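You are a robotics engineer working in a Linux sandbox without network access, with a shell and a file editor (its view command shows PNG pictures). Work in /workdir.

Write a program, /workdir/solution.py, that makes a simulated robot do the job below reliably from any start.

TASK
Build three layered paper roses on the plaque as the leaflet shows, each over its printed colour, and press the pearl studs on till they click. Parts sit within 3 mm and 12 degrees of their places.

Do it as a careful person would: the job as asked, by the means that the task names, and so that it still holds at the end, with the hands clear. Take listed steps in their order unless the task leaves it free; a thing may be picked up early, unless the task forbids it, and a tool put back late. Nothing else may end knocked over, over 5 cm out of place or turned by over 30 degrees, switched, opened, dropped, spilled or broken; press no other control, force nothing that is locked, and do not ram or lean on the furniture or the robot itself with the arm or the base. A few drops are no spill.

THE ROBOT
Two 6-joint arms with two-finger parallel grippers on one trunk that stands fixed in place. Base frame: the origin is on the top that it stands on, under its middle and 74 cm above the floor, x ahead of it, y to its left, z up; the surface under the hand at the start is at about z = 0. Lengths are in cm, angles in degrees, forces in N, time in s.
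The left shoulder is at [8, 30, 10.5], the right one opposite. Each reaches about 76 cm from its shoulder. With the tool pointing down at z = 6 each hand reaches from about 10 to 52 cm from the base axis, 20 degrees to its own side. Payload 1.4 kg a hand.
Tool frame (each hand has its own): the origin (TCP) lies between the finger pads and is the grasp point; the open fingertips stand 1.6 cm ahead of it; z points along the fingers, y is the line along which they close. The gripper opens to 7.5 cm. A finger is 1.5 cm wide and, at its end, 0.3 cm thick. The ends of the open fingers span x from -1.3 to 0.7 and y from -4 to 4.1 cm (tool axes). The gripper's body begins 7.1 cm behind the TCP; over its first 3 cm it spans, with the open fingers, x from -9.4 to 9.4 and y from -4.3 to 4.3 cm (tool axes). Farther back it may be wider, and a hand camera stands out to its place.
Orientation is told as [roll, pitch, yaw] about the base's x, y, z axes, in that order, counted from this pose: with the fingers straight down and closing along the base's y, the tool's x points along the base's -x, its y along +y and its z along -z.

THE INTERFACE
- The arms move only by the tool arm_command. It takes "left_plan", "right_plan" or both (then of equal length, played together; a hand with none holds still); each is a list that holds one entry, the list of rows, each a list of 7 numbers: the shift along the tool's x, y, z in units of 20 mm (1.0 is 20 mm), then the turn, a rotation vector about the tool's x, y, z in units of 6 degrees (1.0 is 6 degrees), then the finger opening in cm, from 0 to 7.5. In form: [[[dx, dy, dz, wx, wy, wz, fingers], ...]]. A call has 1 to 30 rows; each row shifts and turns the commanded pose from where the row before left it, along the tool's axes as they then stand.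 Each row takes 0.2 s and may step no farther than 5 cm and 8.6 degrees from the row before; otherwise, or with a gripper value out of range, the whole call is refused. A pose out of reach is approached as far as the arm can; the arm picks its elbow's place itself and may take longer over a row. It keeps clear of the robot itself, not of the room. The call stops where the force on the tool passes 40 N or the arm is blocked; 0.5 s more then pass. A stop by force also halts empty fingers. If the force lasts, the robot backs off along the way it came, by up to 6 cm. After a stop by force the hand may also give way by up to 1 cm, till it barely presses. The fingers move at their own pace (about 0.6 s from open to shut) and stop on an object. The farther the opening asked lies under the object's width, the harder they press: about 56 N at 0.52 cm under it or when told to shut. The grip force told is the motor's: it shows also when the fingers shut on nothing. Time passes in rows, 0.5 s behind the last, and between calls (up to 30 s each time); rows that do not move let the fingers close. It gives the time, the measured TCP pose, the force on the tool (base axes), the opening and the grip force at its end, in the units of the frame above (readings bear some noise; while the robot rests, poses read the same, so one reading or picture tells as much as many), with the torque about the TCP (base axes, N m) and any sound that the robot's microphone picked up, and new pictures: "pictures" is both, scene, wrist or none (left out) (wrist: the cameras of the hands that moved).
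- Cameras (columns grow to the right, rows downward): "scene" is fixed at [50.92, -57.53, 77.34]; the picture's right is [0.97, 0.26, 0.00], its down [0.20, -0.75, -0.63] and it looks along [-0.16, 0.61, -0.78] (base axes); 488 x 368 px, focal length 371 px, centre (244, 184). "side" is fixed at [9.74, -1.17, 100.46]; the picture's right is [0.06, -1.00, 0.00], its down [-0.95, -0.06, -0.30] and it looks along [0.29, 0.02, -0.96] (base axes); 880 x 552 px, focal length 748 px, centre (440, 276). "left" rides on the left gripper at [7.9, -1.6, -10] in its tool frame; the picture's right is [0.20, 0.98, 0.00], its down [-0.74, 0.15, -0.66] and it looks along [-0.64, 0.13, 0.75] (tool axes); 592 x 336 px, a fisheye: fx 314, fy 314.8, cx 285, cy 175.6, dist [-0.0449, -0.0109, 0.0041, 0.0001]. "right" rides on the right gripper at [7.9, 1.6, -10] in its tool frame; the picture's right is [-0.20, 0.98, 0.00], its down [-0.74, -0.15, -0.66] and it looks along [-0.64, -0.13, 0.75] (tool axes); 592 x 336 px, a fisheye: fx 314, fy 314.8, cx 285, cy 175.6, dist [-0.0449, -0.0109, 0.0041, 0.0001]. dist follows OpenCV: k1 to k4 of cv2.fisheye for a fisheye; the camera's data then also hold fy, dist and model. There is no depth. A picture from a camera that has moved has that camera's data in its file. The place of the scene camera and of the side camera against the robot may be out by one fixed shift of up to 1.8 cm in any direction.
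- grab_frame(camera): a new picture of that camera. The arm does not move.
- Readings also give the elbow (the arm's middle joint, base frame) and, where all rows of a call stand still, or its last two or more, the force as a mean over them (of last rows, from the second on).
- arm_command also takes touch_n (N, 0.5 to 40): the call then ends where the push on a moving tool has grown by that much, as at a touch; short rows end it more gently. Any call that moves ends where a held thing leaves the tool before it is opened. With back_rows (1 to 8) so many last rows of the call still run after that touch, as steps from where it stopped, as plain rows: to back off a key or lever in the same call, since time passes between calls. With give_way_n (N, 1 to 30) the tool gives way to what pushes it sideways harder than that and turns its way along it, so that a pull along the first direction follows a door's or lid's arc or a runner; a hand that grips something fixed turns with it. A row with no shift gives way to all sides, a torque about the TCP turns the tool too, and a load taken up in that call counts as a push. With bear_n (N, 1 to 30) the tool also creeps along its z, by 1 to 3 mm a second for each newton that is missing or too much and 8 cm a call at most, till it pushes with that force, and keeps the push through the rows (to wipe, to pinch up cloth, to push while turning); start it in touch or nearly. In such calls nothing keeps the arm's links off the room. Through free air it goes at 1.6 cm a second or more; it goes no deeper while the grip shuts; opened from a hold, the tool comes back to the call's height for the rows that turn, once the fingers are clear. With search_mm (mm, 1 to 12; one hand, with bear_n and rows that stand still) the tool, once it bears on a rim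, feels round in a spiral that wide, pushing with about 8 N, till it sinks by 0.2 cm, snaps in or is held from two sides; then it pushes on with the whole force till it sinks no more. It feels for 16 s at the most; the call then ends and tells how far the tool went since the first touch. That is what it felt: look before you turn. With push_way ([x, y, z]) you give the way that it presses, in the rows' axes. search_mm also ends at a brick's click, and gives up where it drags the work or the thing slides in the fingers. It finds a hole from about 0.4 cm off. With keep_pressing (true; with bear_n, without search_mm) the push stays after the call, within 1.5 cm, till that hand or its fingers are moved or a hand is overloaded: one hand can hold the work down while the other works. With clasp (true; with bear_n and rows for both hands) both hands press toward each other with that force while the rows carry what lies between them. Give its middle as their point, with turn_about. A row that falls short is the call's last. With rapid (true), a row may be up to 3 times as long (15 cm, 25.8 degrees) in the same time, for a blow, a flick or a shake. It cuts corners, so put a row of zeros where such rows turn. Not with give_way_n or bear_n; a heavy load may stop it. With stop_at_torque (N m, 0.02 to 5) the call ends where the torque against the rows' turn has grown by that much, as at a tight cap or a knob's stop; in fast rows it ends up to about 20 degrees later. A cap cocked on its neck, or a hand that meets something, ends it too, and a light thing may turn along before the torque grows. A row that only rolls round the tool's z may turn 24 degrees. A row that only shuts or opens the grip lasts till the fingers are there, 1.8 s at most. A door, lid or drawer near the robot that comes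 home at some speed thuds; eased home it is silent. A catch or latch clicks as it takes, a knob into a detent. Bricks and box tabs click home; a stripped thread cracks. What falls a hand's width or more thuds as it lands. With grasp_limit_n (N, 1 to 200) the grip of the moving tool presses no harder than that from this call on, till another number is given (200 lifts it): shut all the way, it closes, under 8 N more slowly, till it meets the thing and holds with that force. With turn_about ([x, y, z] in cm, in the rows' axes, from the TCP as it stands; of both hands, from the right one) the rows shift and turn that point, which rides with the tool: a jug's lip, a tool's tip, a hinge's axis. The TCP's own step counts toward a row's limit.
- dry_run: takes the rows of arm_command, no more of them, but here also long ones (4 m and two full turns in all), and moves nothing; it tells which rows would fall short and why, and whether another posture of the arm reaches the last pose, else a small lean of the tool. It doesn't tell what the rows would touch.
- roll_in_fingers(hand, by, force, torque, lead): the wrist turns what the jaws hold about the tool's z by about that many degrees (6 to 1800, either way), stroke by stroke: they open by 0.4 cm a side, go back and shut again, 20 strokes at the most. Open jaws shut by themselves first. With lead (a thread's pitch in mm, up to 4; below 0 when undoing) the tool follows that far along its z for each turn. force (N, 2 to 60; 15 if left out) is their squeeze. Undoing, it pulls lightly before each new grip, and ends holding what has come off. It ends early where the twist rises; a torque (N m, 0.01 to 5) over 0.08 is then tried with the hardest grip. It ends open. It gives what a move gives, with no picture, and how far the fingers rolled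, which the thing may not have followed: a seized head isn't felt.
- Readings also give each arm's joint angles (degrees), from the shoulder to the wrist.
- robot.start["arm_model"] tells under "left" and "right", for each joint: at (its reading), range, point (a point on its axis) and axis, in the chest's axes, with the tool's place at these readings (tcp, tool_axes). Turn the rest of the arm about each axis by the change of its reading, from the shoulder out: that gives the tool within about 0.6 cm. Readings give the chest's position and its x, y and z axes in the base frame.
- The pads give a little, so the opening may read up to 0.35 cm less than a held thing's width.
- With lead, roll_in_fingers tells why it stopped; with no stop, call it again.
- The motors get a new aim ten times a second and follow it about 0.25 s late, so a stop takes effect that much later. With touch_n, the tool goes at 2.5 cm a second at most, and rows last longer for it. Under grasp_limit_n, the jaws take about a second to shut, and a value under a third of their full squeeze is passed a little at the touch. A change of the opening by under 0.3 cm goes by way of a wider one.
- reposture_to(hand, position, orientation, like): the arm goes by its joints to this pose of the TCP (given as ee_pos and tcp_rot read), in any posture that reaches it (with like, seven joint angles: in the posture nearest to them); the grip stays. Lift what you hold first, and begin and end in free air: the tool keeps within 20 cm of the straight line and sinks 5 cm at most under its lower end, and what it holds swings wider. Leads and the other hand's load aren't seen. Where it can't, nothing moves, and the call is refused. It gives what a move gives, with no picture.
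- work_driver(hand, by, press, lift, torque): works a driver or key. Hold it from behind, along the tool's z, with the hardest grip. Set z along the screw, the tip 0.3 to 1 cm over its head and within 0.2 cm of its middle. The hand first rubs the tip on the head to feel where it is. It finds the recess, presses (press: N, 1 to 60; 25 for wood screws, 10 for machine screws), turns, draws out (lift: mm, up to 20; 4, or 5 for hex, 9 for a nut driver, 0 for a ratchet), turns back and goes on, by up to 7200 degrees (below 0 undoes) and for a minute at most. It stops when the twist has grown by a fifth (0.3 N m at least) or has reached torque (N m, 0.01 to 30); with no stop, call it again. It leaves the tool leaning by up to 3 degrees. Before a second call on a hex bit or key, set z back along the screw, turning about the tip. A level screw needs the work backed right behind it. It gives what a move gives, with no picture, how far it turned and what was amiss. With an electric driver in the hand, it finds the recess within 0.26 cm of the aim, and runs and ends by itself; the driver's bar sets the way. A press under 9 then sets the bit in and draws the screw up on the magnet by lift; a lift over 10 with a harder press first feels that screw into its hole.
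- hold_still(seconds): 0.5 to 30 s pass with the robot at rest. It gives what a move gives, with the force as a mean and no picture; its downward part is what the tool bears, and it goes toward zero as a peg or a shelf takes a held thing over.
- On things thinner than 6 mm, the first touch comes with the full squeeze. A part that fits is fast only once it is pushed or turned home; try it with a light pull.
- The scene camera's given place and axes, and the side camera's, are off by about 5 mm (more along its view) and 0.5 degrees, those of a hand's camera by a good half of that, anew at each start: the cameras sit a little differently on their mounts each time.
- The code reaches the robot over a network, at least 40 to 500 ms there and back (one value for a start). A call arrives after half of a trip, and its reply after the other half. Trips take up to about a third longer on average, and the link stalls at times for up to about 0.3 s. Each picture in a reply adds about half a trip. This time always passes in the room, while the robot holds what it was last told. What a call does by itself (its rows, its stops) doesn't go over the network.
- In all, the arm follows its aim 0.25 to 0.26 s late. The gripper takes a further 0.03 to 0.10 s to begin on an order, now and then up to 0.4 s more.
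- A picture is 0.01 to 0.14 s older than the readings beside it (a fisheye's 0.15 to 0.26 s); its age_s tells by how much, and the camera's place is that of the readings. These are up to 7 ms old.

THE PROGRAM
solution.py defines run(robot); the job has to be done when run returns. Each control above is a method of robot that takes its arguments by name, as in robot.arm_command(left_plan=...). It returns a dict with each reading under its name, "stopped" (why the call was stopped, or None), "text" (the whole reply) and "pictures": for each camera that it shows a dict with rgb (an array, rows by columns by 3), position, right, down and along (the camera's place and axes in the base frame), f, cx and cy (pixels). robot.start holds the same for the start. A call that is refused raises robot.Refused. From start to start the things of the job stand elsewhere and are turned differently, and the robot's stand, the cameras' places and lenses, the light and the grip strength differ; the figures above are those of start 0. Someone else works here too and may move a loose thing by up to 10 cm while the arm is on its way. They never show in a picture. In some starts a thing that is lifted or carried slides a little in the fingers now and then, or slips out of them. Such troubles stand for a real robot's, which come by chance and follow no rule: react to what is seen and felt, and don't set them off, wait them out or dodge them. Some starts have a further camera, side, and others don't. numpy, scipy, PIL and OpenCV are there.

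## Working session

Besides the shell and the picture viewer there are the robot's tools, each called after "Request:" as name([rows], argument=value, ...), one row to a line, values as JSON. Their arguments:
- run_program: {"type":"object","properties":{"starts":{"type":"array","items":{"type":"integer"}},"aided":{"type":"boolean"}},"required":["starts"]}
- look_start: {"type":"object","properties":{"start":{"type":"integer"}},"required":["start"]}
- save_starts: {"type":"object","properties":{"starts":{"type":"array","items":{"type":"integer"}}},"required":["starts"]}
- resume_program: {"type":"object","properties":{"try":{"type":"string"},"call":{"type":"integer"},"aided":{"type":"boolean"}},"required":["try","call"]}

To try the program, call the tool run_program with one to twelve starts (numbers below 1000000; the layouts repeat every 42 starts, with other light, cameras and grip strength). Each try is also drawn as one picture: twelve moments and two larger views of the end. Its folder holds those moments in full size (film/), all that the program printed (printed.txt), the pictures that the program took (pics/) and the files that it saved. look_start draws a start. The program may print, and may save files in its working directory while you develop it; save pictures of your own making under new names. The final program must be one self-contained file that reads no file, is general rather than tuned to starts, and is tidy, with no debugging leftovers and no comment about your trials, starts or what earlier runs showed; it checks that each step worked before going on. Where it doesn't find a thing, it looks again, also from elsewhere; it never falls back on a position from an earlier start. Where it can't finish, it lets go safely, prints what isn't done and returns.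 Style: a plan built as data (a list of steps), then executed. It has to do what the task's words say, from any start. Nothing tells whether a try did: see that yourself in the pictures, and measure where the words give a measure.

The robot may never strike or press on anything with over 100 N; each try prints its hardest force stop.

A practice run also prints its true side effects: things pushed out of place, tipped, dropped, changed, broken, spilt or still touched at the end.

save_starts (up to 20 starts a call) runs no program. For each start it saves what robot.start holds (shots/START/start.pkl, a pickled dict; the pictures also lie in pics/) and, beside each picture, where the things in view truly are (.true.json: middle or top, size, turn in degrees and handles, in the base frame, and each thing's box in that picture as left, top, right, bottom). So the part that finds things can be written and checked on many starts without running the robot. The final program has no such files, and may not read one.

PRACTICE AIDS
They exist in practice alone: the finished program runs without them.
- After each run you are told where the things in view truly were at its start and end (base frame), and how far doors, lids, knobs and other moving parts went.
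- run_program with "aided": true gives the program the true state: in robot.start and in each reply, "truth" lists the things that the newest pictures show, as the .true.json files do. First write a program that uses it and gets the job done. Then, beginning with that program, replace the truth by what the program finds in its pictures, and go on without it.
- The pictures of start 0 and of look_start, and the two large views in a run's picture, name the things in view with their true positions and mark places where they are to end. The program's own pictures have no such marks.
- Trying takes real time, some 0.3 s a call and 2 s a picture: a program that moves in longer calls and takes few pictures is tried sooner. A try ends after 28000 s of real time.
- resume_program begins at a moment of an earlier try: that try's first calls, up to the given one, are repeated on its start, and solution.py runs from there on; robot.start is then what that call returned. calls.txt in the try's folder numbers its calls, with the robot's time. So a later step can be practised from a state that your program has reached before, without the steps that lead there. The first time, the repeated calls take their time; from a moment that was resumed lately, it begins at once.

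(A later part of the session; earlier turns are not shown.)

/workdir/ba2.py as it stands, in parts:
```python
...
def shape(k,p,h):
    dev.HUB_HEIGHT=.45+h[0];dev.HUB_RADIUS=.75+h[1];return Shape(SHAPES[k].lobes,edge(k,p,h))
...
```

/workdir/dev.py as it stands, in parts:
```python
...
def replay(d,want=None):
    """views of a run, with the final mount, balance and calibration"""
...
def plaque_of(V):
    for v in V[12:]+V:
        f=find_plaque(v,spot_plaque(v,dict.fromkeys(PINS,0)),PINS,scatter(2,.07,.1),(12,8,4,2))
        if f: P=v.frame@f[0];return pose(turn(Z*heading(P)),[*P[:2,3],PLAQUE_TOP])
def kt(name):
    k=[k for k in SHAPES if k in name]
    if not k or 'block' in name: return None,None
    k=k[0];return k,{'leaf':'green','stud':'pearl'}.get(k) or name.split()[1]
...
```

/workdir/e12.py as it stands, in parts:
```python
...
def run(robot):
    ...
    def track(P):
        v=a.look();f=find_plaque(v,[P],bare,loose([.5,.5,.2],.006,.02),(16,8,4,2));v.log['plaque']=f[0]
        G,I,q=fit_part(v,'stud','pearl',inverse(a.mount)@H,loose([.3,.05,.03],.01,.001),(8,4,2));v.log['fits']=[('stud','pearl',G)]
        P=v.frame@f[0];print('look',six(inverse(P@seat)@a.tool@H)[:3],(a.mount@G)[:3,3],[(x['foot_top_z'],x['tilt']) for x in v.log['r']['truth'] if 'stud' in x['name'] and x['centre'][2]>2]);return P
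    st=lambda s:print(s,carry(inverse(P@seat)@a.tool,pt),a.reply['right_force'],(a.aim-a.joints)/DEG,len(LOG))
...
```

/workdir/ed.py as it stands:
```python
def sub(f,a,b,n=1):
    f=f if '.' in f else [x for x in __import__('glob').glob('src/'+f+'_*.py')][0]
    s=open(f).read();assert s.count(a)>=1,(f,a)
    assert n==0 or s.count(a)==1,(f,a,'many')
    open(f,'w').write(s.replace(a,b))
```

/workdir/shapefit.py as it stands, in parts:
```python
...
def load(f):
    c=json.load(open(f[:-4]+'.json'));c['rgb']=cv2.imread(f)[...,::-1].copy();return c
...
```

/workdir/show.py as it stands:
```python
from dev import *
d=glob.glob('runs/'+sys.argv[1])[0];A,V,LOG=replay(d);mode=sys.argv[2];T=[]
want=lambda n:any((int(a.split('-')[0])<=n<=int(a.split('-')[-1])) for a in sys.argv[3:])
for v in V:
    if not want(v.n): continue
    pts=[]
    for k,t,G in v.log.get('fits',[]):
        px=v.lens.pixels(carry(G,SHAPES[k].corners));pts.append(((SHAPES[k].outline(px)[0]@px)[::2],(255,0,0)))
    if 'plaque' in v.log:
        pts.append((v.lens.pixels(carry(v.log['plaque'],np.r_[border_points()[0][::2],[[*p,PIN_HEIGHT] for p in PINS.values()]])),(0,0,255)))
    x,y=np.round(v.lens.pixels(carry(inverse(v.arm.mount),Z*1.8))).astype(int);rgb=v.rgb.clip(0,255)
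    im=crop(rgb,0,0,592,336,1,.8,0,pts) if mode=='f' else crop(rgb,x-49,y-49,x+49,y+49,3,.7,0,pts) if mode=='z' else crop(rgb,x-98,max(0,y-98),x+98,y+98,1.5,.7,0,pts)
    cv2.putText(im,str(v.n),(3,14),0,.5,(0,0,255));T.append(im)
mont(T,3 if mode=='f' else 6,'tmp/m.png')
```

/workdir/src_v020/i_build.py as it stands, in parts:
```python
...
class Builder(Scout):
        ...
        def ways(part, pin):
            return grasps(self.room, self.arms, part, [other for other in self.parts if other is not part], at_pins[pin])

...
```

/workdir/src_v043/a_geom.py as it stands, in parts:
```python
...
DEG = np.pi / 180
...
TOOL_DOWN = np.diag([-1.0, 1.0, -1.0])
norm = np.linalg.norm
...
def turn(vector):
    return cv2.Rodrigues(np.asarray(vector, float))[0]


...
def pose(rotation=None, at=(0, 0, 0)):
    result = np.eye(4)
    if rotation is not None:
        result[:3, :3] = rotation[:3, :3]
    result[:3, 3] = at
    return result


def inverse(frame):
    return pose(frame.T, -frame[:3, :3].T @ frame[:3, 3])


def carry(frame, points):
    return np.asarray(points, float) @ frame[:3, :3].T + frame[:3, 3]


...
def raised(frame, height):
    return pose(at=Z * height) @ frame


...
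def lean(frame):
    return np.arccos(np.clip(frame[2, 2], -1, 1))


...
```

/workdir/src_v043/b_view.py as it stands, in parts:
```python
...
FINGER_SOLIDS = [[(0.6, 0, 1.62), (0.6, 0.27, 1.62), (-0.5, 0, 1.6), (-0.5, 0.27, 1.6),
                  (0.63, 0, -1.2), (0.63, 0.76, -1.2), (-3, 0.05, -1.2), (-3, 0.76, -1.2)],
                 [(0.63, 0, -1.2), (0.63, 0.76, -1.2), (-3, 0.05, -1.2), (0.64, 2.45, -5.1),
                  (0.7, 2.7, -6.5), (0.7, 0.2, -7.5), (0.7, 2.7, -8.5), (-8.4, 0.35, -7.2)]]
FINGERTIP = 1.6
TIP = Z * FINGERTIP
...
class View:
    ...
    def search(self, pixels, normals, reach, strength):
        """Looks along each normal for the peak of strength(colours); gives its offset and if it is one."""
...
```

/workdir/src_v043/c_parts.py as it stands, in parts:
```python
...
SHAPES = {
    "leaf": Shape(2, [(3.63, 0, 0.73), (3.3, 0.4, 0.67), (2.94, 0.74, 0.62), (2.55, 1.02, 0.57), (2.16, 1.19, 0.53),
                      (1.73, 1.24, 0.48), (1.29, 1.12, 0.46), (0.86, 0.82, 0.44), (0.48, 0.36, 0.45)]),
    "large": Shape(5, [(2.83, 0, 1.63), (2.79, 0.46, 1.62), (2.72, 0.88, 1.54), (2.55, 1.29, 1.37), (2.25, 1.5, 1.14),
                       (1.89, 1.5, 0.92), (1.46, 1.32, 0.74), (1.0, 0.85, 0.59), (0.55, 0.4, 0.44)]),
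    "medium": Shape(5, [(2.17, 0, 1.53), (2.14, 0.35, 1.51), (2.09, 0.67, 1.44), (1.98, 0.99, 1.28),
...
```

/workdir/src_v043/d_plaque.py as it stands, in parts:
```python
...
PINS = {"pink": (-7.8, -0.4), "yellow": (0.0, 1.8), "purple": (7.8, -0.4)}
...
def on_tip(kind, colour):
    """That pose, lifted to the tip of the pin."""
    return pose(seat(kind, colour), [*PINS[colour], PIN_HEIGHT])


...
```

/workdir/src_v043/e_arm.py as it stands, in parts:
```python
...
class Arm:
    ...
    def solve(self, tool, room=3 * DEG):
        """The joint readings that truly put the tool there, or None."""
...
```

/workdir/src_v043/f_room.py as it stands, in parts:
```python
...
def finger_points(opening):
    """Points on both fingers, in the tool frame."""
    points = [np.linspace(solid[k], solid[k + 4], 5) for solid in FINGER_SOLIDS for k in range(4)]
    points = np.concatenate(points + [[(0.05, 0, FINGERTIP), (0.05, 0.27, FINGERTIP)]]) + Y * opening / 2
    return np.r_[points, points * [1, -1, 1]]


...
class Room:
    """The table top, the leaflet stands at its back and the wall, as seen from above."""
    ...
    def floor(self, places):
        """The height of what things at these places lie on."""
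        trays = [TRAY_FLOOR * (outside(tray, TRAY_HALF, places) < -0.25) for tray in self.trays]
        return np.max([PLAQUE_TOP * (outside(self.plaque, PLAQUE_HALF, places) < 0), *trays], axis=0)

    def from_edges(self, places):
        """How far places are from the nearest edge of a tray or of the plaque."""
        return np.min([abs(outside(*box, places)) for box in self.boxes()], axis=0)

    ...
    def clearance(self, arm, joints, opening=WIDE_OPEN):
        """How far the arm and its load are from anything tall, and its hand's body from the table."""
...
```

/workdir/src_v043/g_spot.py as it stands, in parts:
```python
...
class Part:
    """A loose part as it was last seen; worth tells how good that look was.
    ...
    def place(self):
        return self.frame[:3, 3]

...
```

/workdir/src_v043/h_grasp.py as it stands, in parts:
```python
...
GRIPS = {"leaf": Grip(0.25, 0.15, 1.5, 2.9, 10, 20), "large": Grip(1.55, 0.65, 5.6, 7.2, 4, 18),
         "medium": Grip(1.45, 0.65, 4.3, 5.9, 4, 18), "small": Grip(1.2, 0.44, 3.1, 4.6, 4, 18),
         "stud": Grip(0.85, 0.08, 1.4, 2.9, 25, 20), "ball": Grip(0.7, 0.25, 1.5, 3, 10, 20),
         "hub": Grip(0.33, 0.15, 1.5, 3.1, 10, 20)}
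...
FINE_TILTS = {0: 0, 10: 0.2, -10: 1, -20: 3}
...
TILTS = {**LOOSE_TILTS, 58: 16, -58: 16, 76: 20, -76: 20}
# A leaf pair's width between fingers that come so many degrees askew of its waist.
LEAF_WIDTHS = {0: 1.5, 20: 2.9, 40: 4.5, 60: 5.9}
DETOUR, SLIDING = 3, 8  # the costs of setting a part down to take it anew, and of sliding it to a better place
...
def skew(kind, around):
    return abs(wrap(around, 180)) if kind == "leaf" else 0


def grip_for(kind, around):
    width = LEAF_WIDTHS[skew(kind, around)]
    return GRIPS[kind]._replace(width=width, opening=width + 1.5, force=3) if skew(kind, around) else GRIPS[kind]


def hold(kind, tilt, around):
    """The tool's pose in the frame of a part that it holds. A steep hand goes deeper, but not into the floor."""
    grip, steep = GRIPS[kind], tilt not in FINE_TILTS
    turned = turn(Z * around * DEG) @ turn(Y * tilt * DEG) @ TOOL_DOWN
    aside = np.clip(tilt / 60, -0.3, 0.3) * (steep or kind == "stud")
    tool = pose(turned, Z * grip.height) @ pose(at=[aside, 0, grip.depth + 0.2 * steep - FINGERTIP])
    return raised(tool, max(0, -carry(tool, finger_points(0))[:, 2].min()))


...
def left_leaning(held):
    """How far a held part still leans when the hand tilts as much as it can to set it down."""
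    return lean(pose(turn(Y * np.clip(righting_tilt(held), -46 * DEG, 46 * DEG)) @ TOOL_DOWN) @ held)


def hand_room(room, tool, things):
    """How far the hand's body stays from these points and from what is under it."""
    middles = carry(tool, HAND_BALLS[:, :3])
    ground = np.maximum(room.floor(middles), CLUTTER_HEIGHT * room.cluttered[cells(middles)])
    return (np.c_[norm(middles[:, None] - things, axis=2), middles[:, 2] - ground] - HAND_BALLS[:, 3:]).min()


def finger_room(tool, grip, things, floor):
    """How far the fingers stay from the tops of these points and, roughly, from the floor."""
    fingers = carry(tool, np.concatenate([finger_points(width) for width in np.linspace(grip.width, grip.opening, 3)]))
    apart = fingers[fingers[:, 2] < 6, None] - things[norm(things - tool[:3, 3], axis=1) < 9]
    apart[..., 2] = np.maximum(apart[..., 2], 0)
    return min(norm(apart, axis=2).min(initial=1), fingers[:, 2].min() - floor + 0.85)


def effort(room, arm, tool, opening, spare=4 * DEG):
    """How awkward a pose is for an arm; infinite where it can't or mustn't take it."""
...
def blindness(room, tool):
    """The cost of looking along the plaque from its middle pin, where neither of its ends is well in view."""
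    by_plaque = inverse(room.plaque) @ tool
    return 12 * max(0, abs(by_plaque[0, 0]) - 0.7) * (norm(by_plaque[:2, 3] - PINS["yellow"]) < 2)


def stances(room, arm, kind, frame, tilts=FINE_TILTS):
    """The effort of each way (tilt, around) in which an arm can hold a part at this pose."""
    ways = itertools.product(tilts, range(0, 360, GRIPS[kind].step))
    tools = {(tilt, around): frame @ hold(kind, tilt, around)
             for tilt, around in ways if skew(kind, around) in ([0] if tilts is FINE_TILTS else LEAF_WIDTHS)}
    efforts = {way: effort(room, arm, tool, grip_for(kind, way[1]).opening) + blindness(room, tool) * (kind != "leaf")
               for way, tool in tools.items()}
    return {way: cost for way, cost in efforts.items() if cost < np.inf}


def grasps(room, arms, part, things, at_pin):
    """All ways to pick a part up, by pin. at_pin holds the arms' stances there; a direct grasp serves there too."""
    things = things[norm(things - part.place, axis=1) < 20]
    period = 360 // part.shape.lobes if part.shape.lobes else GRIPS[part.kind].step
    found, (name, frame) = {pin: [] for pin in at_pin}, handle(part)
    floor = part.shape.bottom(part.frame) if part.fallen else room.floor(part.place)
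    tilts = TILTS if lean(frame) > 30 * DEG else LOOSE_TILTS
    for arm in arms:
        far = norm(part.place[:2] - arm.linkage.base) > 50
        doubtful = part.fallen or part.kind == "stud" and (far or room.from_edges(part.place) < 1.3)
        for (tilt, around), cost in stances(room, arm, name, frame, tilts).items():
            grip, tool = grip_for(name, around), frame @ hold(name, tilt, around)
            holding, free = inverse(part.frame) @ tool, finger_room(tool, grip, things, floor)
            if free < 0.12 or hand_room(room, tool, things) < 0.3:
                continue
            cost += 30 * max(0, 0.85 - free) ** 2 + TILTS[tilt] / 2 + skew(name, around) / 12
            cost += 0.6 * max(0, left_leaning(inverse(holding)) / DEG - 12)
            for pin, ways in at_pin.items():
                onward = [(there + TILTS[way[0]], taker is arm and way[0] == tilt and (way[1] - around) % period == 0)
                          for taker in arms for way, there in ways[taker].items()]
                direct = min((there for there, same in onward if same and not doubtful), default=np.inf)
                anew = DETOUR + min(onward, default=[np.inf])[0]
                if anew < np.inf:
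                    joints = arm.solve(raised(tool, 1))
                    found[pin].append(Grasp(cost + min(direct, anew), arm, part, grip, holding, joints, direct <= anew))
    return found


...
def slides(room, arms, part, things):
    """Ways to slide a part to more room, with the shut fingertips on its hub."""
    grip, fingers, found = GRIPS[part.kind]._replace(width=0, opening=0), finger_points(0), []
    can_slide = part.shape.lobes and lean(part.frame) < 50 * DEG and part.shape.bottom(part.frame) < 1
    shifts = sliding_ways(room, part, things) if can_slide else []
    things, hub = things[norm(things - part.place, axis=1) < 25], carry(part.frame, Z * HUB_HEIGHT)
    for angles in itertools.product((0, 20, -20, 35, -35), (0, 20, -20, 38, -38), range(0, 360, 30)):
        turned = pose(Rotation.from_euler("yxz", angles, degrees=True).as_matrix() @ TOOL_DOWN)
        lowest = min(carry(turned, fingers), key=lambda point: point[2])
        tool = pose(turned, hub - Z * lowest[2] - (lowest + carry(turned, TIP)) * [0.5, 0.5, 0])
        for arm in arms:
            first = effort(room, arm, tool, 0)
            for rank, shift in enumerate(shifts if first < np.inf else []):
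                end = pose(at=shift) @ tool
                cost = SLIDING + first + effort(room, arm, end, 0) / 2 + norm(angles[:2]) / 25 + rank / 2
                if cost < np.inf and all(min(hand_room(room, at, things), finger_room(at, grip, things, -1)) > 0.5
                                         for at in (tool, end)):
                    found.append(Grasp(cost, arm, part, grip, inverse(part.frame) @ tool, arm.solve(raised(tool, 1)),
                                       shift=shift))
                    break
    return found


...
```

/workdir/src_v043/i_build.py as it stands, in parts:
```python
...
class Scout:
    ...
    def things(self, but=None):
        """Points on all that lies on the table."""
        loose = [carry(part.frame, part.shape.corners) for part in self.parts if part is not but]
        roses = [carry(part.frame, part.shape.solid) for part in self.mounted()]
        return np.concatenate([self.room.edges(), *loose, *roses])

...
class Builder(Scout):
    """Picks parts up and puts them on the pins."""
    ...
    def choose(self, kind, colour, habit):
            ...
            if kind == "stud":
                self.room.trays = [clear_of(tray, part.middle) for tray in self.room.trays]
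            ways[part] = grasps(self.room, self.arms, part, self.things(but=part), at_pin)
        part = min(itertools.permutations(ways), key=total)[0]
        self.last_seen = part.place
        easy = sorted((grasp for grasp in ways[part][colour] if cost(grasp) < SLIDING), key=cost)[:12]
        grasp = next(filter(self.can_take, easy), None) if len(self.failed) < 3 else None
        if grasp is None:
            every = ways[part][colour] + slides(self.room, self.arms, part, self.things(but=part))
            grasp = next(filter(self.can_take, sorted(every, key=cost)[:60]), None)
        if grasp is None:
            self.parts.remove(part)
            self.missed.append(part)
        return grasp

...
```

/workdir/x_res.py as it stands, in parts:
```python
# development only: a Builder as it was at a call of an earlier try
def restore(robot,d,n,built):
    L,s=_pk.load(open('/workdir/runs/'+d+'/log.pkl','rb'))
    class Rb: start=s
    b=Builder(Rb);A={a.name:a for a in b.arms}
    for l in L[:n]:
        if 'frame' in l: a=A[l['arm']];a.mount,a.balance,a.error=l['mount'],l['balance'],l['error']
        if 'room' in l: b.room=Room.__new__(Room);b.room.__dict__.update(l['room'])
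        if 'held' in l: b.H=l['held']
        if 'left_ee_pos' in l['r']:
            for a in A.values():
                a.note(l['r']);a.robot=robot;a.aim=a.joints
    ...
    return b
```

```bash
cd /workdir && python - <<'E'
from ed import *
sub('h','''def hold(kind, tilt, around):
    """The tool's pose in the frame of a part that it holds. A steep hand goes deeper, but not into the floor."""
    grip, steep = GRIPS[kind], tilt not in FINE_TILTS
    turned = turn(Z * around * DEG) @ turn(Y * tilt * DEG) @ TOOL_DOWN
''','''def hold(kind, tilt, around, roll=0):
    """The tool's pose in the frame of a part that it holds. A steep hand goes deeper, but not into the floor."""
    grip, steep = GRIPS[kind], tilt not in FINE_TILTS
    turned = turn(Z * around * DEG) @ turn(X * roll * DEG) @ turn(Y * tilt * DEG) @ TOOL_DOWN
''')
E
cat > t90.py <<'E'
from dev import *
import pickle as _pk
exec(open('x_res.py').read())
b=restore(None,'043_start129',1074,(5,5,4))
room=b.room
arm=b.arms[1]
frame=pose(at=[64.9,-31.05,0])
for roll in (12,18,24):
 for tilt in (-28,-36,-42):
  for around in (0,20,40,340,320):
    tool=frame@hold('stud',tilt,around,roll)
    j=arm.solve(raised(tool,1),4*DEG)
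    if j is not None: print(roll,tilt,around,np.round(j/DEG),'clear %.2f effort %.1f hand %.2f finger %.2f'%(room.clearance(arm,j,2.9), effort(room,arm,tool,2.9), hand_room(room,tool,b.things()), finger_room(tool,GRIPS['stud'],b.things(),0)),'low %.2f %.2f %.2f'%tuple(carry(tool,finger_points(w))[:,2].min() for w in (1.4,2.4,2.9)))
print(FINGER_SOLIDS, FINGERTIP, TIP)
E
python t90.py; cat src/e_arm.py | sed -n '/^class Arm/,$p' | grep -n "def " ; sed -n '/def approach/,/def creep/p' src/e_arm.py | head -90
```

```text
12 -28 340 [ -3.  56.  45.  46.   0. -21.] clear -1.30 effort inf hand 2.89 finger 0.68 low 0.25 0.15 0.10
12 -28 320 [ -0.  55.  47.  46. -11. -40.] clear -2.30 effort inf hand 2.75 finger 0.71 low 0.25 0.15 0.10
12 -36 0 [-4. 50. 59. 32. 10. -3.] clear 0.20 effort inf hand 1.19 finger 0.78 low 0.24 0.13 0.08
12 -36 20 [-6. 59. 42. 48. 22. 17.] clear 0.30 effort inf hand 1.20 finger 0.75 low 0.24 0.13 0.08
12 -36 340 [ -2.  47.  66.  27.  -3. -21.] clear -1.80 effort inf hand 1.21 finger 0.59 low 0.24 0.13 0.08
12 -36 320 [  1.  48.  64.  31. -17. -40.] clear -2.80 effort inf hand 1.15 finger 0.63 low 0.24 0.13 0.08
12 -42 0 [-4. 44. 73. 19. 10. -4.] clear -0.30 effort inf hand -0.02 finger 0.77 low 0.23 0.13 0.08
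12 -42 20 [-7. 51. 59. 32. 24. 14.] clear 0.80 effort inf hand -0.23 finger 0.77 low 0.23 0.13 0.08
12 -42 340 [ -1.  42.  77.  15.  -6. -22.] clear -1.77 effort inf hand -0.02 finger 0.54 low 0.23 0.13 0.08
12 -42 320 [  3.  44.  73.  21. -22. -40.] clear -2.80 effort inf hand -0.24 finger 0.46 low 0.23 0.13 0.08
18 -28 340 [ -4.  54.  51.  41.   6. -22.] clear -0.30 effort inf hand 2.54 finger 0.78 low 0.16 0.01 -0.07
18 -28 320 [ -2.  50.  58.  37.  -6. -41.] clear -1.30 effort inf hand 2.53 finger 0.78 low 0.16 0.01 -0.07
18 -36 0 [-6. 51. 59. 32. 16. -5.] clear 1.20 effort 2.6 hand 0.88 finger 0.77 low 0.15 -0.00 -0.08
18 -36 340 [ -3.  45.  70.  23.   2. -23.] clear -0.80 effort inf hand 0.94 finger 0.71 low 0.15 -0.00 -0.08
18 -36 320 [ -0.  44.  72.  23. -12. -42.] clear -2.30 effort inf hand 0.82 finger 0.75 low 0.15 -0.00 -0.08
18 -42 0 [-6. 45. 73. 18. 16. -7.] clear 0.70 effort inf hand -0.27 finger 0.77 low 0.15 -0.01 -0.08
18 -42 20 [-9. 54. 54. 36. 30. 13.] clear 1.68 effort 2.5 hand -0.49 finger 0.77 low 0.15 -0.01 -0.08
18 -42 340 [ -3.  41.  80.  11.  -1. -24.] clear -1.30 effort inf hand -0.22 finger 0.64 low 0.15 -0.01 -0.08
18 -42 320 [  1.  41.  80.  14. -17. -42.] clear -2.35 effort inf hand -0.52 finger 0.68 low 0.15 -0.01 -0.08
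24 -28 340 [ -6.  52.  56.  35.  12. -23.] clear 0.70 effort inf hand 2.14 finger 0.63 low 0.08 -0.12 -0.22
24 -28 320 [ -4.  46.  67.  28.  -1. -42.] clear -0.30 effort inf hand 2.10 finger 0.63 low 0.08 -0.12 -0.22
24 -36 0 [-8. 52. 59. 31. 22. -7.] clear 2.20 effort 1.7 hand 0.53 finger 0.62 low 0.07 -0.13 -0.23
24 -36 340 [ -5.  44.  74.  18.   8. -26.] clear 0.20 effort inf hand 0.64 finger 0.62 low 0.07 -0.13 -0.23
24 -36 320 [ -2.  41.  79.  15.  -8. -44.] clear -1.30 effort inf hand 0.47 finger 0.62 low 0.07 -0.13 -0.23
24 -42 0 [ -8.  46.  73.  17.  21. -10.] clear 1.38 effort 2.5 hand -0.54 finger 0.61 low 0.07 -0.13 -0.24
24 -42 20 [-10.  58.  48.  40.  35.  11.] clear 1.38 effort 3.0 hand -0.77 finger 0.61 low 0.07 -0.13 -0.24
24 -42 340 [ -4.  40.  83.   7.   5. -27.] clear -0.30 effort inf hand -0.43 finger 0.61 low 0.07 -0.13 -0.24
24 -42 320 [ -0.  39.  86.   7. -13. -44.] clear -1.82 effort inf hand -0.82 finger 0.61 low 0.07 -0.13 -0.24
[[(0.6, 0, 1.62), (0.6, 0.27, 1.62), (-0.5, 0, 1.6), (-0.5, 0.27, 1.6), (0.63, 0, -1.2), (0.63, 0.76, -1.2), (-3, 0.05, -1.2), (-3, 0.76, -1.2)], [(0.63, 0, -1.2), (0.63, 0.76, -1.2), (-3, 0.05, -1.2), (0.64, 2.45, -5.1), (0.7, 2.7, -6.5), (0.7, 0.2, -7.5), (0.7, 2.7, -8.5), (-8.4, 0.35, -7.2)]] 1.6 [0.  0.  1.6]
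4:    def __init__(self, robot, name):
15:    def note(self, reply):
26:    def tool_at(self, joints, error=None):
31:    def eye_at(self, joints):
34:    def footing(self, error):
39:    def tool(self):
42:    def load_points(self):
46:    def solve(self, tool, room=3 * DEG):
56:    def approach(self, tool, most=18 * DEG):
67:    def snap(self):
73:    def develop(self, view):
83:    def look(self):
86:    def rows(self, path):
92:    def can_follow(self, goals):
101:    def command(self, aims, opening=None, rest=2, **options):
127:    def lose_load(self):
131:    def relax(self):
136:    def take_stock(self):
145:    def lead(self, aim, joints, goal):
152:    def move(self, *goals, loaded=False, **options):
165:    def learn(self, moved, way):
174:    def jacobian(self, point):
180:    def settle(self, tool, across, upright, point, tries):
191:    def creep(self, point, goal, means, within, tries=8, under=0):
    def approach(self, tool, most=18 * DEG):
        """Joints that put the fingertips there, with the hand leaning out no more than spares the elbow; or None."""
        tip = carry(tool, TIP)
        axis = np.cross(unit(np.r_[tip[:2] - self.linkage.base, 0]), Z)
        joints = None
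        for angle in np.arange(0, most, DEG):
            nearly, joints = joints, self.solve(pose(turn(axis * angle), tip) @ pose(at=-tip) @ tool)
            if joints is not None and (nearly is not None or joints[2] > 28 * DEG):
                break
        return joints

    def snap(self):
        """A raw picture, with the readings that belong to it."""
        view = View(self.robot.grab_frame(camera=self.name)["pictures"][self.name])
        view.arm, view.joints, view.width, view.partner_joints = self, self.joints, self.width, self.partner.joints
        return view

    def develop(self, view):
        """Gives a raw picture its true place and colours, and hides the robot in it."""
        view.frame = self.tool_at(view.joints) @ self.mount
        view.rgb *= self.balance
        view.hide_fingers(self.mount, view.width)
        view.hide_arm(self.linkage.base, self.linkage.chain(view.joints)[0][:2])
        places, _, tool = self.partner.linkage.chain(view.partner_joints)
        view.hide_arm(self.partner.linkage.base, [*places, carry(tool, -3 * Z)])
        return view

    def look(self):
        return self.develop(self.snap())

    def rows(self, path):
        """The rows of a plan that leads the command along this path of joints."""
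        tools = [self.linkage.tool(joints) for joints in path]
        steps = [offset(*pair) / np.repeat([2, 6 * DEG], 3) for pair in zip(tools, tools[1:])]
        return np.c_[np.reshape(steps, (-1, 6)), np.full(len(steps), self.opening)]

    def can_follow(self, goals):
        if any(goal is None for goal in goals):
            return False
        path = [self.aim, *np.concatenate([np.linspace(*pair, 6)[1:] for pair in zip([self.aim] + goals, goals)])]
        try:
            return "fall short" not in self.robot.dry_run(**{f"{self.name}_plan": [self.rows(path).tolist()]})["text"]
        except self.robot.Refused:
            return False

    def command(self, aims, opening=None, rest=2, **options):
        """Leads the joints' command through these aims and lets it rest for some rows; tells if it got there."""
        self.opening = self.opening if opening is None else min(opening, WIDE_OPEN)
        rows = []
        for aim in aims:
            aim = np.clip(aim, self.linkage.limits[0] + 0.5 * DEG, self.linkage.limits[1] - 0.5 * DEG)
            count, excess = (abs(aim - self.aim) / ROW_STEP).max() / 2 + 0.01, 2
            while excess > 1:
                count = int(np.ceil(count * excess))
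                leg = self.rows(np.linspace(self.aim, aim, count + 1))
                excess = max(norm(leg[:, :3], axis=1).max() / 2, norm(leg[:, 3:6], axis=1).max() / 1.33)
            rows += leg.tolist()
            self.aim = aim
        rows += [[0.0] * 6 + [float(self.opening)]] * rest
        for first in range(0, len(rows), 30):
            self.note(self.robot.arm_command(**{f"{self.name}_plan": [rows[first:first + 30]]}, **options))
            stopped = self.reply["stopped"]
            if stopped or "out of reach" in self.reply["text"]:
                self.take_stock()
                if stopped and "left the tool" in stopped:
                    self.lose_load()
                if stopped:
                    raise Trouble(f"the {self.name} arm {stopped}")
                return False
        return True

    def lose_load(self):
        self.load = None
        raise Dropped("it slipped out of the fingers", carry(self.tool, TIP))

    def relax(self):
        """Takes back the command's lead, so that no joint creeps on or pushes."""
        slack = self.joints + self.bias
        self.command([slack + 0.2 * np.clip(self.aim - slack, -self.lag[0], self.lag[1])])

    def take_stock(self):
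        """Sets the commanded pose to where the hand is."""
        self.aim, self.bias = self.joints, 0
        at, turned, like = (list(self.reply[f"{self.name}_{key}"]) for key in ("ee_pos", "tcp_rot", "joint angles"))
        try:
            self.note(self.robot.reposture_to(hand=self.name, position=at, orientation=turned, like=like))
        except self.robot.Refused:
            pass

    def lead(self, aim, joints, goal):
```

```bash
cd /workdir && python - <<'E'
from ed import *
sub('h','''    return raised(tool, max(0, -carry(tool, finger_points(0))[:, 2].min()))
''','''    return raised(tool, max(0, -carry(tool, finger_points(ROLLED_OPENING))[:, 2].min()))
''')
sub('h','''# A leaf pair's width between''','''# Beside something tall, the hand may also roll sideways to a stud, with the fingers less open.
ROLLS, ROLLED_OPENING = (14, -14, 20, -20, 26, -26), 2.4
# A leaf pair's width between''')
sub('h','''def grip_for(kind, around):
    width''','''def grip_for(kind, around, roll):
    if roll:
        return GRIPS[kind]._replace(opening=ROLLED_OPENING, force=GRIPS["ball"].force)
    width''')
sub('h','''def stances(room, arm, kind, frame, tilts=FINE_TILTS):''','''def stances(room, arm, kind, frame, tilts=FINE_TILTS, roll=0):''')
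sub('h','''    tools = {(tilt, around): frame @ hold(kind, tilt, around)
''','''    tools = {(tilt, around): frame @ hold(kind, tilt, around, roll)
''')
sub('h','''    efforts = {way: effort(room, arm, tool, grip_for(kind, way[1]).opening) + blindness(room, tool) * (kind != "leaf")
               for way, tool in tools.items()}
''','''    efforts = {way: effort(room, arm, tool, grip_for(kind, way[1], roll).opening)
               + blindness(room, tool) * (kind != "leaf") for way, tool in tools.items()}
''')
sub('h','''def grasps(room, arms, part, things, at_pin):''','''def grasps(room, arms, part, things, at_pin, rolls=(0,)):''')
sub('h','''    for arm in arms:
        far = norm(part.place[:2] - arm.linkage.base) > 50
        doubtful = part.fallen or part.kind == "stud" and (far or room.from_edges(part.place) < 1.3)
        for (tilt, around), cost in stances(room, arm, name, frame, tilts).items():
            grip, tool = grip_for(name, around), frame @ hold(name, tilt, around)
''','''    for arm, roll in itertools.product(arms, rolls):
        far = norm(part.place[:2] - arm.linkage.base) > 50
        doubtful = part.fallen or part.kind == "stud" and (roll or far or room.from_edges(part.place) < 1.3)
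        for (tilt, around), cost in stances(room, arm, name, frame, tilts, roll).items():
            grip, tool = grip_for(name, around, roll), frame @ hold(name, tilt, around, roll)
''')
sub('h','''TILTS[tilt] / 2 + skew(name, around) / 12
''','''TILTS[tilt] / 2 + skew(name, around) / 12 + SLIDING * bool(roll)
''')
sub('h','''            cost += 0.6 * max(0, left_leaning(inverse(holding)) / DEG - 12)
''','''            cost += 0.6 * max(0, left_leaning(inverse(holding)) / DEG - max(12, 0.85 * abs(roll)))
''')
sub('i','''            every = ways[part][colour] + slides(self.room, self.arms, part, self.things(but=part))
''','''            scene = self.room, self.arms, part, self.things(but=part)
            every = ways[part][colour] + (grasps(*scene, at_pin, ROLLS)[colour] if kind == "stud" else slides(*scene))
''')
sub('h','''    can_slide = part.shape.lobes and lean(part.frame)''','''    can_slide = lean(part.frame)''')
E
grep -n "grip_for\|stances(" src/*.py devlog.py | cut -c1-140
cat > t91.py <<'E'
from dev import *
import pickle as _pk,re
exec(open('x_res.py').read())
best={}
for d in sorted(os.listdir('runs')):
    n=int(d.split('start')[1])%42
    if os.path.exists(f'runs/{d}/log.pkl') and os.path.exists(f'runs/{d}/trace.txt') and 'foot' in open(f'runs/{d}/trace.txt').read(3000): best[n]=d
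for n in range(int(sys.argv[1]),40,2):
    if n not in best: print(n,'no log');continue
    try:
        b=restore(None,best[n],150,(0,0,0))
        room=b.room;room.wall
    except Exception as e: print(n,best[n],'err',repr(e));continue
    T=json.load(open(f'shots/{n}/pics/000_scene.true.json'));T=T if isinstance(T,list) else T['things']
    for t in T:
        k,ti=kt(t['name'])
        if k and 'leaflet' not in t['name']: b.parts.append(Part(k,ti,pose(turn(Z*t['yaw']*DEG),[*t['centre'][:2],t['foot_top_z'][0]]),1))
    out=[]
    for k in SHAPES:
        at_pin={pin:{arm:stances(room,arm,k,room.plaque@on_tip(k,pin)) for arm in b.arms} for pin in PINS}
        for p in [p for p in b.parts if p.kind==k]:
            pin=p.tint if p.tint in PINS else 'yellow';ap={pin:at_pin[pin]}
            sc=room,b.arms,p,b.things(but=p)
            g=grasps(*sc,ap)[pin];c=min([x.cost for x in g],default=99)
            if c>8:
                s=grasps(*sc,ap,ROLLS)[pin] if k=='stud' else slides(*sc)
                out.append('%s%s(%.0f,%.0f) g%d/%.0f s%d/%.0f'%('!!'*(len(g)+len(s)<4),k,*p.place[:2],len(g),c,len(s),min([x.cost for x in s],default=99)))
        b.parts=[p for p in b.parts if p.kind!=k]
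    print(n,best[n],'; '.join(out),flush=True)
E
(timeout 500 python t91.py 0 > tmp/o0.txt 2>&1 &  timeout 500 python t91.py 1 > tmp/o1.txt 2>&1; wait); sort -n tmp/o0.txt tmp/o1.txt | cut -c1-260
```

```text
src/h_grasp.py:31:def grip_for(kind, around, roll):
src/h_grasp.py:99:def stances(room, arm, kind, frame, tilts=FINE_TILTS, roll=0):
src/h_grasp.py:104:    efforts = {way: effort(room, arm, tool, grip_for(kind, way[1], roll).opening)
src/h_grasp.py:119:        for (tilt, around), cost in stances(room, arm, name, frame, tilts, roll).items():
src/h_grasp.py:120:            grip, tool = grip_for(name, around, roll), frame @ hold(name, tilt, around, roll)
src/i_build.py:295:        at_pin = {pin: {arm: stances(self.room, arm, kind, self.room.plaque @ on_tip(kind, pin))
src/i_build.py:569:                for arm in self.arms for way, cost in stances(self.room, arm, "stud", frame).items()]
src/i_build.py:583:            for (tilt, around), cost in stances(self.room, arm, kind, part.frame).items():
                                       ~~~~~^^^^^^^^
                                       ~~~~~^^^^^^^^
                           ~~~~~~~~~~~~~~~^^
                           ~~~~~~~~~~~~~~~^^
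                     ~~~~~~~~^^^^^^^
                     ~~~~~~~~^^^^^^^
            ~~~~~^^^^^^^^^^^^^^^^^^^^^^^^^^^^^^^^^^^^^^^^^^^^^^
            ~~~~~^^^^^^^^^^^^^^^^^^^^^^^^^^^^^^^^^^^^^^^^^^^^^^
    return np.asarray(points, float) @ frame[:3, :3].T + frame[:3, 3]
    return np.asarray(points, float) @ frame[:3, :3].T + frame[:3, 3]
    return np.concatenate([self.room.edges(), *loose, *roses])
    return np.concatenate([self.room.edges(), *loose, *roses])
    rims = [carry(tray, rectangle(TRAY_HALF - inset, TRAY_RIM)) for tray in self.trays for inset in (0.1, 0.4)]
    rims = [carry(tray, rectangle(TRAY_HALF - inset, TRAY_RIM)) for tray in self.trays for inset in (0.1, 0.4)]
    sc=room,b.arms,p,b.things(but=p)
    sc=room,b.arms,p,b.things(but=p)
  File "/workdir/t91.py", line 23, in <module>
  File "/workdir/t91.py", line 23, in <module>
  File "src/a_geom.py", line 49, in carry
  File "src/a_geom.py", line 49, in carry
  File "src/f_room.py", line 144, in edges
  File "src/f_room.py", line 144, in edges
  File "src/i_build.py", line 149, in things
  File "src/i_build.py", line 149, in things
0 043_start126 leaf(28,28) g3/20 s65/9; leaf(38,28) g5/16 s57/8; leaf(47,29) g5/14 s65/8; medium(50,-27) g13/14 s72/9
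Traceback (most recent call last):
Traceback (most recent call last):
TypeError: tuple indices must be integers or slices, not tuple
TypeError: tuple indices must be integers or slices, not tuple
1 043_start127 leaf(15,31) g0/99 s12/10; medium(21,-18) g21/10 s75/9
2 043_start128 leaf(49,13) g19/9 s57/8; leaf(26,17) g4/22 s113/8; small(50,-23) g1/19 s77/9
3 043_start129 leaf(20,31) g9/8 s40/9; leaf(50,16) g10/14 s91/8; stud(65,-31) g0/99 s9/17
4 043_start130 
5 043_start131 leaf(33,28) g0/99 s73/8
6 043_start132 
7 043_start133 large(43,45) g7/16 s86/8
9 043_start135 leaf(14,35) g4/10 s39/10
11 035_start95 leaf(40,14) g0/99 s115/8; medium(23,-25) g3/22 s66/9
```

```bash
cd /workdir && python - <<'E'
s=open('t91.py').read()
s=s.replace(" and os.path.exists(f'runs/{d}/trace.txt') and 'foot' in open(f'runs/{d}/trace.txt').read(3000)"," and os.path.exists(f'runs/{d}/trace.txt') and 'plaque' in open(f'runs/{d}/trace.txt').read(1000)")
s=s.replace("""        b=restore(None,best[n],150,(0,0,0))
        room=b.room;room.wall
""","""        m=re.search(r'#(\\d+) plaque',open(f'runs/{best[n]}/trace.txt').read(3000));last=int(m.group(1)) if m else 66
        A,V,LOG=replay('runs/'+best[n],lambda i:i<=last);del LOG
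        b=Builder.__new__(Builder);b.arms=list(A.values());b.parts=[];b.built={c:[] for c in PINS}
        b.room=room=Room(V,[a.linkage.base for a in b.arms],plaque_of(V))
""")
s=s.replace("range(int(sys.argv[1]),40,2)","range(int(sys.argv[1]),40,2)")
open('t91.py','w').write(s)
E
(timeout 550 python t91.py 8 > tmp/o0.txt 2>&1 &  timeout 550 python t91.py 11 > tmp/o1.txt 2>&1; wait); sort -n tmp/o0.txt tmp/o1.txt | cut -c1-260
```

```text
8 026_start8 medium(62,-21) g2/11 s21/10
10 026_start10 
11 035_start95 leaf(40,14) g0/99 s115/8; medium(23,-25) g3/22 s66/9
12 023_start12 leaf(59,52) g4/13 s27/9
13 026_start13 leaf(13,13) g20/9 s53/8; stud(52,-34) g4/16 s145/20
14 034_start56 
15 020_start15 leaf(25,21) g0/99 s105/9
16 034_start58 medium(63,-29) g2/11 s11/10
17 034_start59 
18 032_start18 stud(59,-11) g13/8 s170/13
19 026_start19 large(62,57) g1/13 s4/11
20 029_start20 large(42,22) g58/10 s98/8; large(20,21) g37/12 s103/9; stud(37,-25) g12/8 s32/18
21 019_start21 
22 035_start106 stud(52,-33) g4/15 s155/20
23 035_start107 large(45,24) g19/17 s84/9
24 035_start108 leaf(49,10) g8/10 s92/9; small(58,-30) g9/9 s35/9
25 034_start67 
26 035_start110 leaf(26,33) g3/10 s60/9; large(55,22) g10/9 s23/9; medium(25,-37) g1/20 s61/9
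27 034_start69 
28 035_start70 small(24,-29) g6/11 s56/9; small(61,-41) g0/99 s14/10
29 035_start71 medium(21,-32) g1/17 s16/10; stud(57,-26) g8/9 s159/13
30 031_start30 stud(54,-27) g3/16 s15/25
31 035_start73 
32 no log
33 020_start33 leaf(63,32) g1/18 s10/10; medium(57,-20) g12/9 s39/9; stud(42,-12) g5/20 s121/23; stud(36,-30) g5/19 s0/99
34 035_start76 
35 043_start119 leaf(13,37) g3/9 s34/10
36 043_start120 large(16,29) g7/10 s46/10; small(13,-26) g6/10 s54/9; small(20,-12) g0/99 s93/8; stud(19,-23) g2/18 s143/21
37 043_start121 
38 035_start80 large(50,17) g26/13 s93/9
39 035_start81 large(14,41) g2/18 s18/9; stud(51,-18) g8/13 s236/17
```

```bash
cd /workdir && grep -v " rim \|held\|tip" runs/043_start126/trace.txt | awk '/MOUNT large pink/{exit} 1' | cut -c1-150 | head -120
```

```text
#63 plaque [ 37.59  10.83] -14 foot 54.0 trays 1 la-pi(38,39)0.14 la-ye(46,35)0.15 la-pu(20,35)0.12 st-pe(44,-34)0.11 st-pe(41,-33)0.11 me-pi(50,-27)0
#63 MOUNT leaf pink
#67   choose left cost 8.4 tilt 0 spin -52 direct 0 0 [ 46.85  29.59   0.00] [-5.30 -5.30  0.00] lean 0
#72   choose left cost 8.0 tilt 1 spin -21 direct 0 0 [ 37.61  28.50   0.04] [-0.65 -2.41  0.00] lean 1
#77   choose left cost 8.9 tilt 20 spin -14 direct 0 0 [ 28.15  28.04   0.00] [-1.25 -2.17  0.00] lean 0
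#82   choose left cost 8.8 tilt 20 spin -13 direct 0 0 [ 28.06  27.64   0.14] [-1.77 -1.77  0.00] lean 0
#82   SLIDE
#85     down [ 0.14 -0.01  0.11] 109
#89     down [ 0.09 -0.01 -0.21] 109
#90     down [ 0.11 -0.06 -0.29] 109
#95   choose left cost 0.7 tilt 10 spin 14 direct 1 1.5 [ 26.24  25.76   0.23]  lean 1
#100   choose left cost 3.6 tilt -0 spin 13 direct 1 1.5 [ 26.54  26.73   0.15]  lean 2
#103     down [ 0.07  0.01  0.13] 128
#104     down [ 0.10 -0.02 -0.01] 128
#105     down [ 0.14  0.08 -0.03] 128
#116   over [-45   9 107  64   1 -69]
#134   =>  
#134 MOUNT leaf yellow
#135   choose left cost 8.0 tilt 1 spin -21 direct 0 0 [ 37.68  28.43   0.04] [-1.25 -2.17  0.00] lean 1
#140   choose left cost 8.4 tilt 0 spin -50 direct 0 0 [ 46.97  28.79   0.14] [-5.30 -5.30  0.00] lean 1
#145   choose left cost 8.3 tilt 0 spin -50 direct 0 0 [ 46.59  28.72   0.14] [-5.30 -5.30  0.00] lean 1
#145   SLIDE
#148     down [-0.03  0.05 -0.04] 75
#149     down [ 0.04  0.05 -0.06] 75
#150     down [ 0.05  0.03 -0.11] 75
#155   choose left cost 0.1 tilt -0 spin 15 direct 1 1.5 [ 41.47  23.54   0.23]  lean 0
#160   choose left cost 0.1 tilt 0 spin 9 direct 1 1.5 [ 42.58  24.56   0.09]  lean 1
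#164     down [ 0.11 -0.02 -0.35] 84
#168     down [ 0.11  0.01 -0.64] 83
#171     down [ 0.08 -0.00 -0.71] 83
#172   !! pick_up the fingers don't get down to it
#175   choose left cost 8.2 tilt 1 spin -48 direct 0 0 [ 37.50  28.32   0.12] [-4.33 -2.50  0.00] lean 1
#180   choose left cost 0.1 tilt -0 spin 10 direct 1 1.5 [ 36.48  27.16   0.21]  lean 1
#185   choose left cost 3.2 tilt -0 spin 9 direct 1 1.5 [ 36.57  27.48   0.11]  lean 2
#188     down [ 0.20  0.03  0.08] 104
#192     down [ 0.13 -0.02 -0.03] 104
#193     down [ 0.15  0.01 -0.08] 104
#203   over [-26  32  77  73   0  24]
#229   =>  
#229 MOUNT leaf purple
#230   choose left cost 1.6 tilt -10 spin 10 direct 1 1.5 [ 42.58  24.56   0.09]  lean 1
#235   choose left cost 1.6 tilt -10 spin 10 direct 1 1.5 [ 42.86  24.64   0.14]  lean 2
#239     down [-0.02 -0.04 -0.42] 97
#243     down [-0.05  0.03 -0.69] 97
#246     down [-0.09 -0.05 -0.81] 97
#247   !! pick_up the fingers don't get down to it
#250   choose left cost 4.2 tilt 10 spin 9 direct 0 1.5 [ 42.86  24.64   0.14]  lean 2
#255   choose left cost 4.2 tilt 10 spin 9 direct 0 1.5 [ 42.59  24.51   0.10]  lean 1
#259     down [ 0.00  0.00 -0.37] 69
#263     down [-0.01  0.00 -0.67] 68
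#266     down [ 0.03  0.08 -0.79] 68
#267   !! pick_up the fingers don't get down to it
#269   search leaf green [ 42.59  24.51   0.10]
#285     clues ['0.95', '0.81P', '0.95P', '0.91P']
#285   EXAMINE leaf green [ 42.59  24.51   0.10] -> (array([ 42.47,  24.47,   0.66]), 1, True, True) None
#286   choose left cost 4.1 tilt 0 spin 9 direct 0 1.5 [ 42.47  24.46   0.29]  lean 1
#290     follow 0.93 True [ 42.57  24.47   0.49]
#291   choose left cost 4.1 tilt -0 spin 9 direct 0 1.5 [ 42.57  24.46   0.13]  lean 1
#293     follow 0.87 True [ 42.67  24.48   0.56]
#295     down [ 0.07 -0.02 -0.32] 81
#299     down [ 0.07 -0.00 -0.65] 81
#302     down [ 0.07 -0.00 -0.72] 80
#303   !! pick_up the fingers don't get down to it
#305   search leaf green [ 42.57  24.46   0.13]
#329     clues ['0.96', '0.92', '0.94', '0.88P', '0.95P', '0.96']
#329   EXAMINE leaf green [ 42.67  24.47   0.19] -> (array([ 42.61,  24.44,   0.60]), 2, True, True) None
#330   choose left cost 6.7 tilt -28 spin 11 direct 0 1.5 [ 42.62  24.45   0.23]  lean 2
#334     follow 0.80 True [ 42.86  24.33   0.61]
#335   choose left cost 6.7 tilt -28 spin 10 direct 0 1.5 [ 42.87  24.33   0.25]  lean 1
#337     follow 0.77 True [ 42.83  24.33   0.47]
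#339     down [-0.30  0.06 -0.54] 118
#343     down [-0.71  0.13 -0.82] 117
#346     down [-0.78  0.14 -0.95] 117
#347   !! pick_up the fingers don't get down to it
#349   search leaf green [ 42.87  24.33   0.25]
#365     clues ['0.96', '0.85P', '0.95P', '0.95P']
#365   EXAMINE leaf green [ 42.84  24.33   0.10] -> (array([ 43.47,  24.24,   0.69]), 2, True, True) None
#366   choose left cost 8.2 tilt 2 spin -44 direct 0 0 [ 43.47  24.24   0.32] [-0.65  2.41  0.00] lean 2
#370     follow 0.94 True [ 43.44  24.00   0.55]
#371   choose left cost 8.2 tilt 2 spin -43 direct 0 0 [ 43.44  23.99   0.18] [-0.65  2.41  0.00] lean 2
#371   SLIDE
#373     follow 0.85 True [ 43.47  24.11   0.83]
#374     down [-0.01  0.04  0.09] 83
#375     down [ 0.00  0.06 -0.00] 83
#376     down [ 0.00  0.05 -0.05] 83
#381   choose left cost 4.1 tilt -0 spin 6 direct 0 1.5 [ 42.83  26.51   0.46]  lean 2
#385     follow 0.08 True [ 43.68  24.32   0.53]
#386   choose left cost 1.6 tilt -10 spin 8 direct 1 1.5 [ 43.38  25.87   0.10]  lean 1
#389     down [ 0.10  0.08  0.19] 96
#390     down [-0.03 -0.01 -0.07] 96
#391     down [-0.03 -0.02 -0.12] 96
#401   over [-30  41  61  71  -7 -39]
#417   =>  
#417 SECURE leaf yellow
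#421   =>  
#421   turns [0] 
#421 SECURE leaf purple
#425   =>  
#425   turns [0] 
```

```bash
cd /workdir && rm -f tmp/m.png; python show.py 043_start126 f 140-165 232-240 286-294
```

```text
(no output)
```

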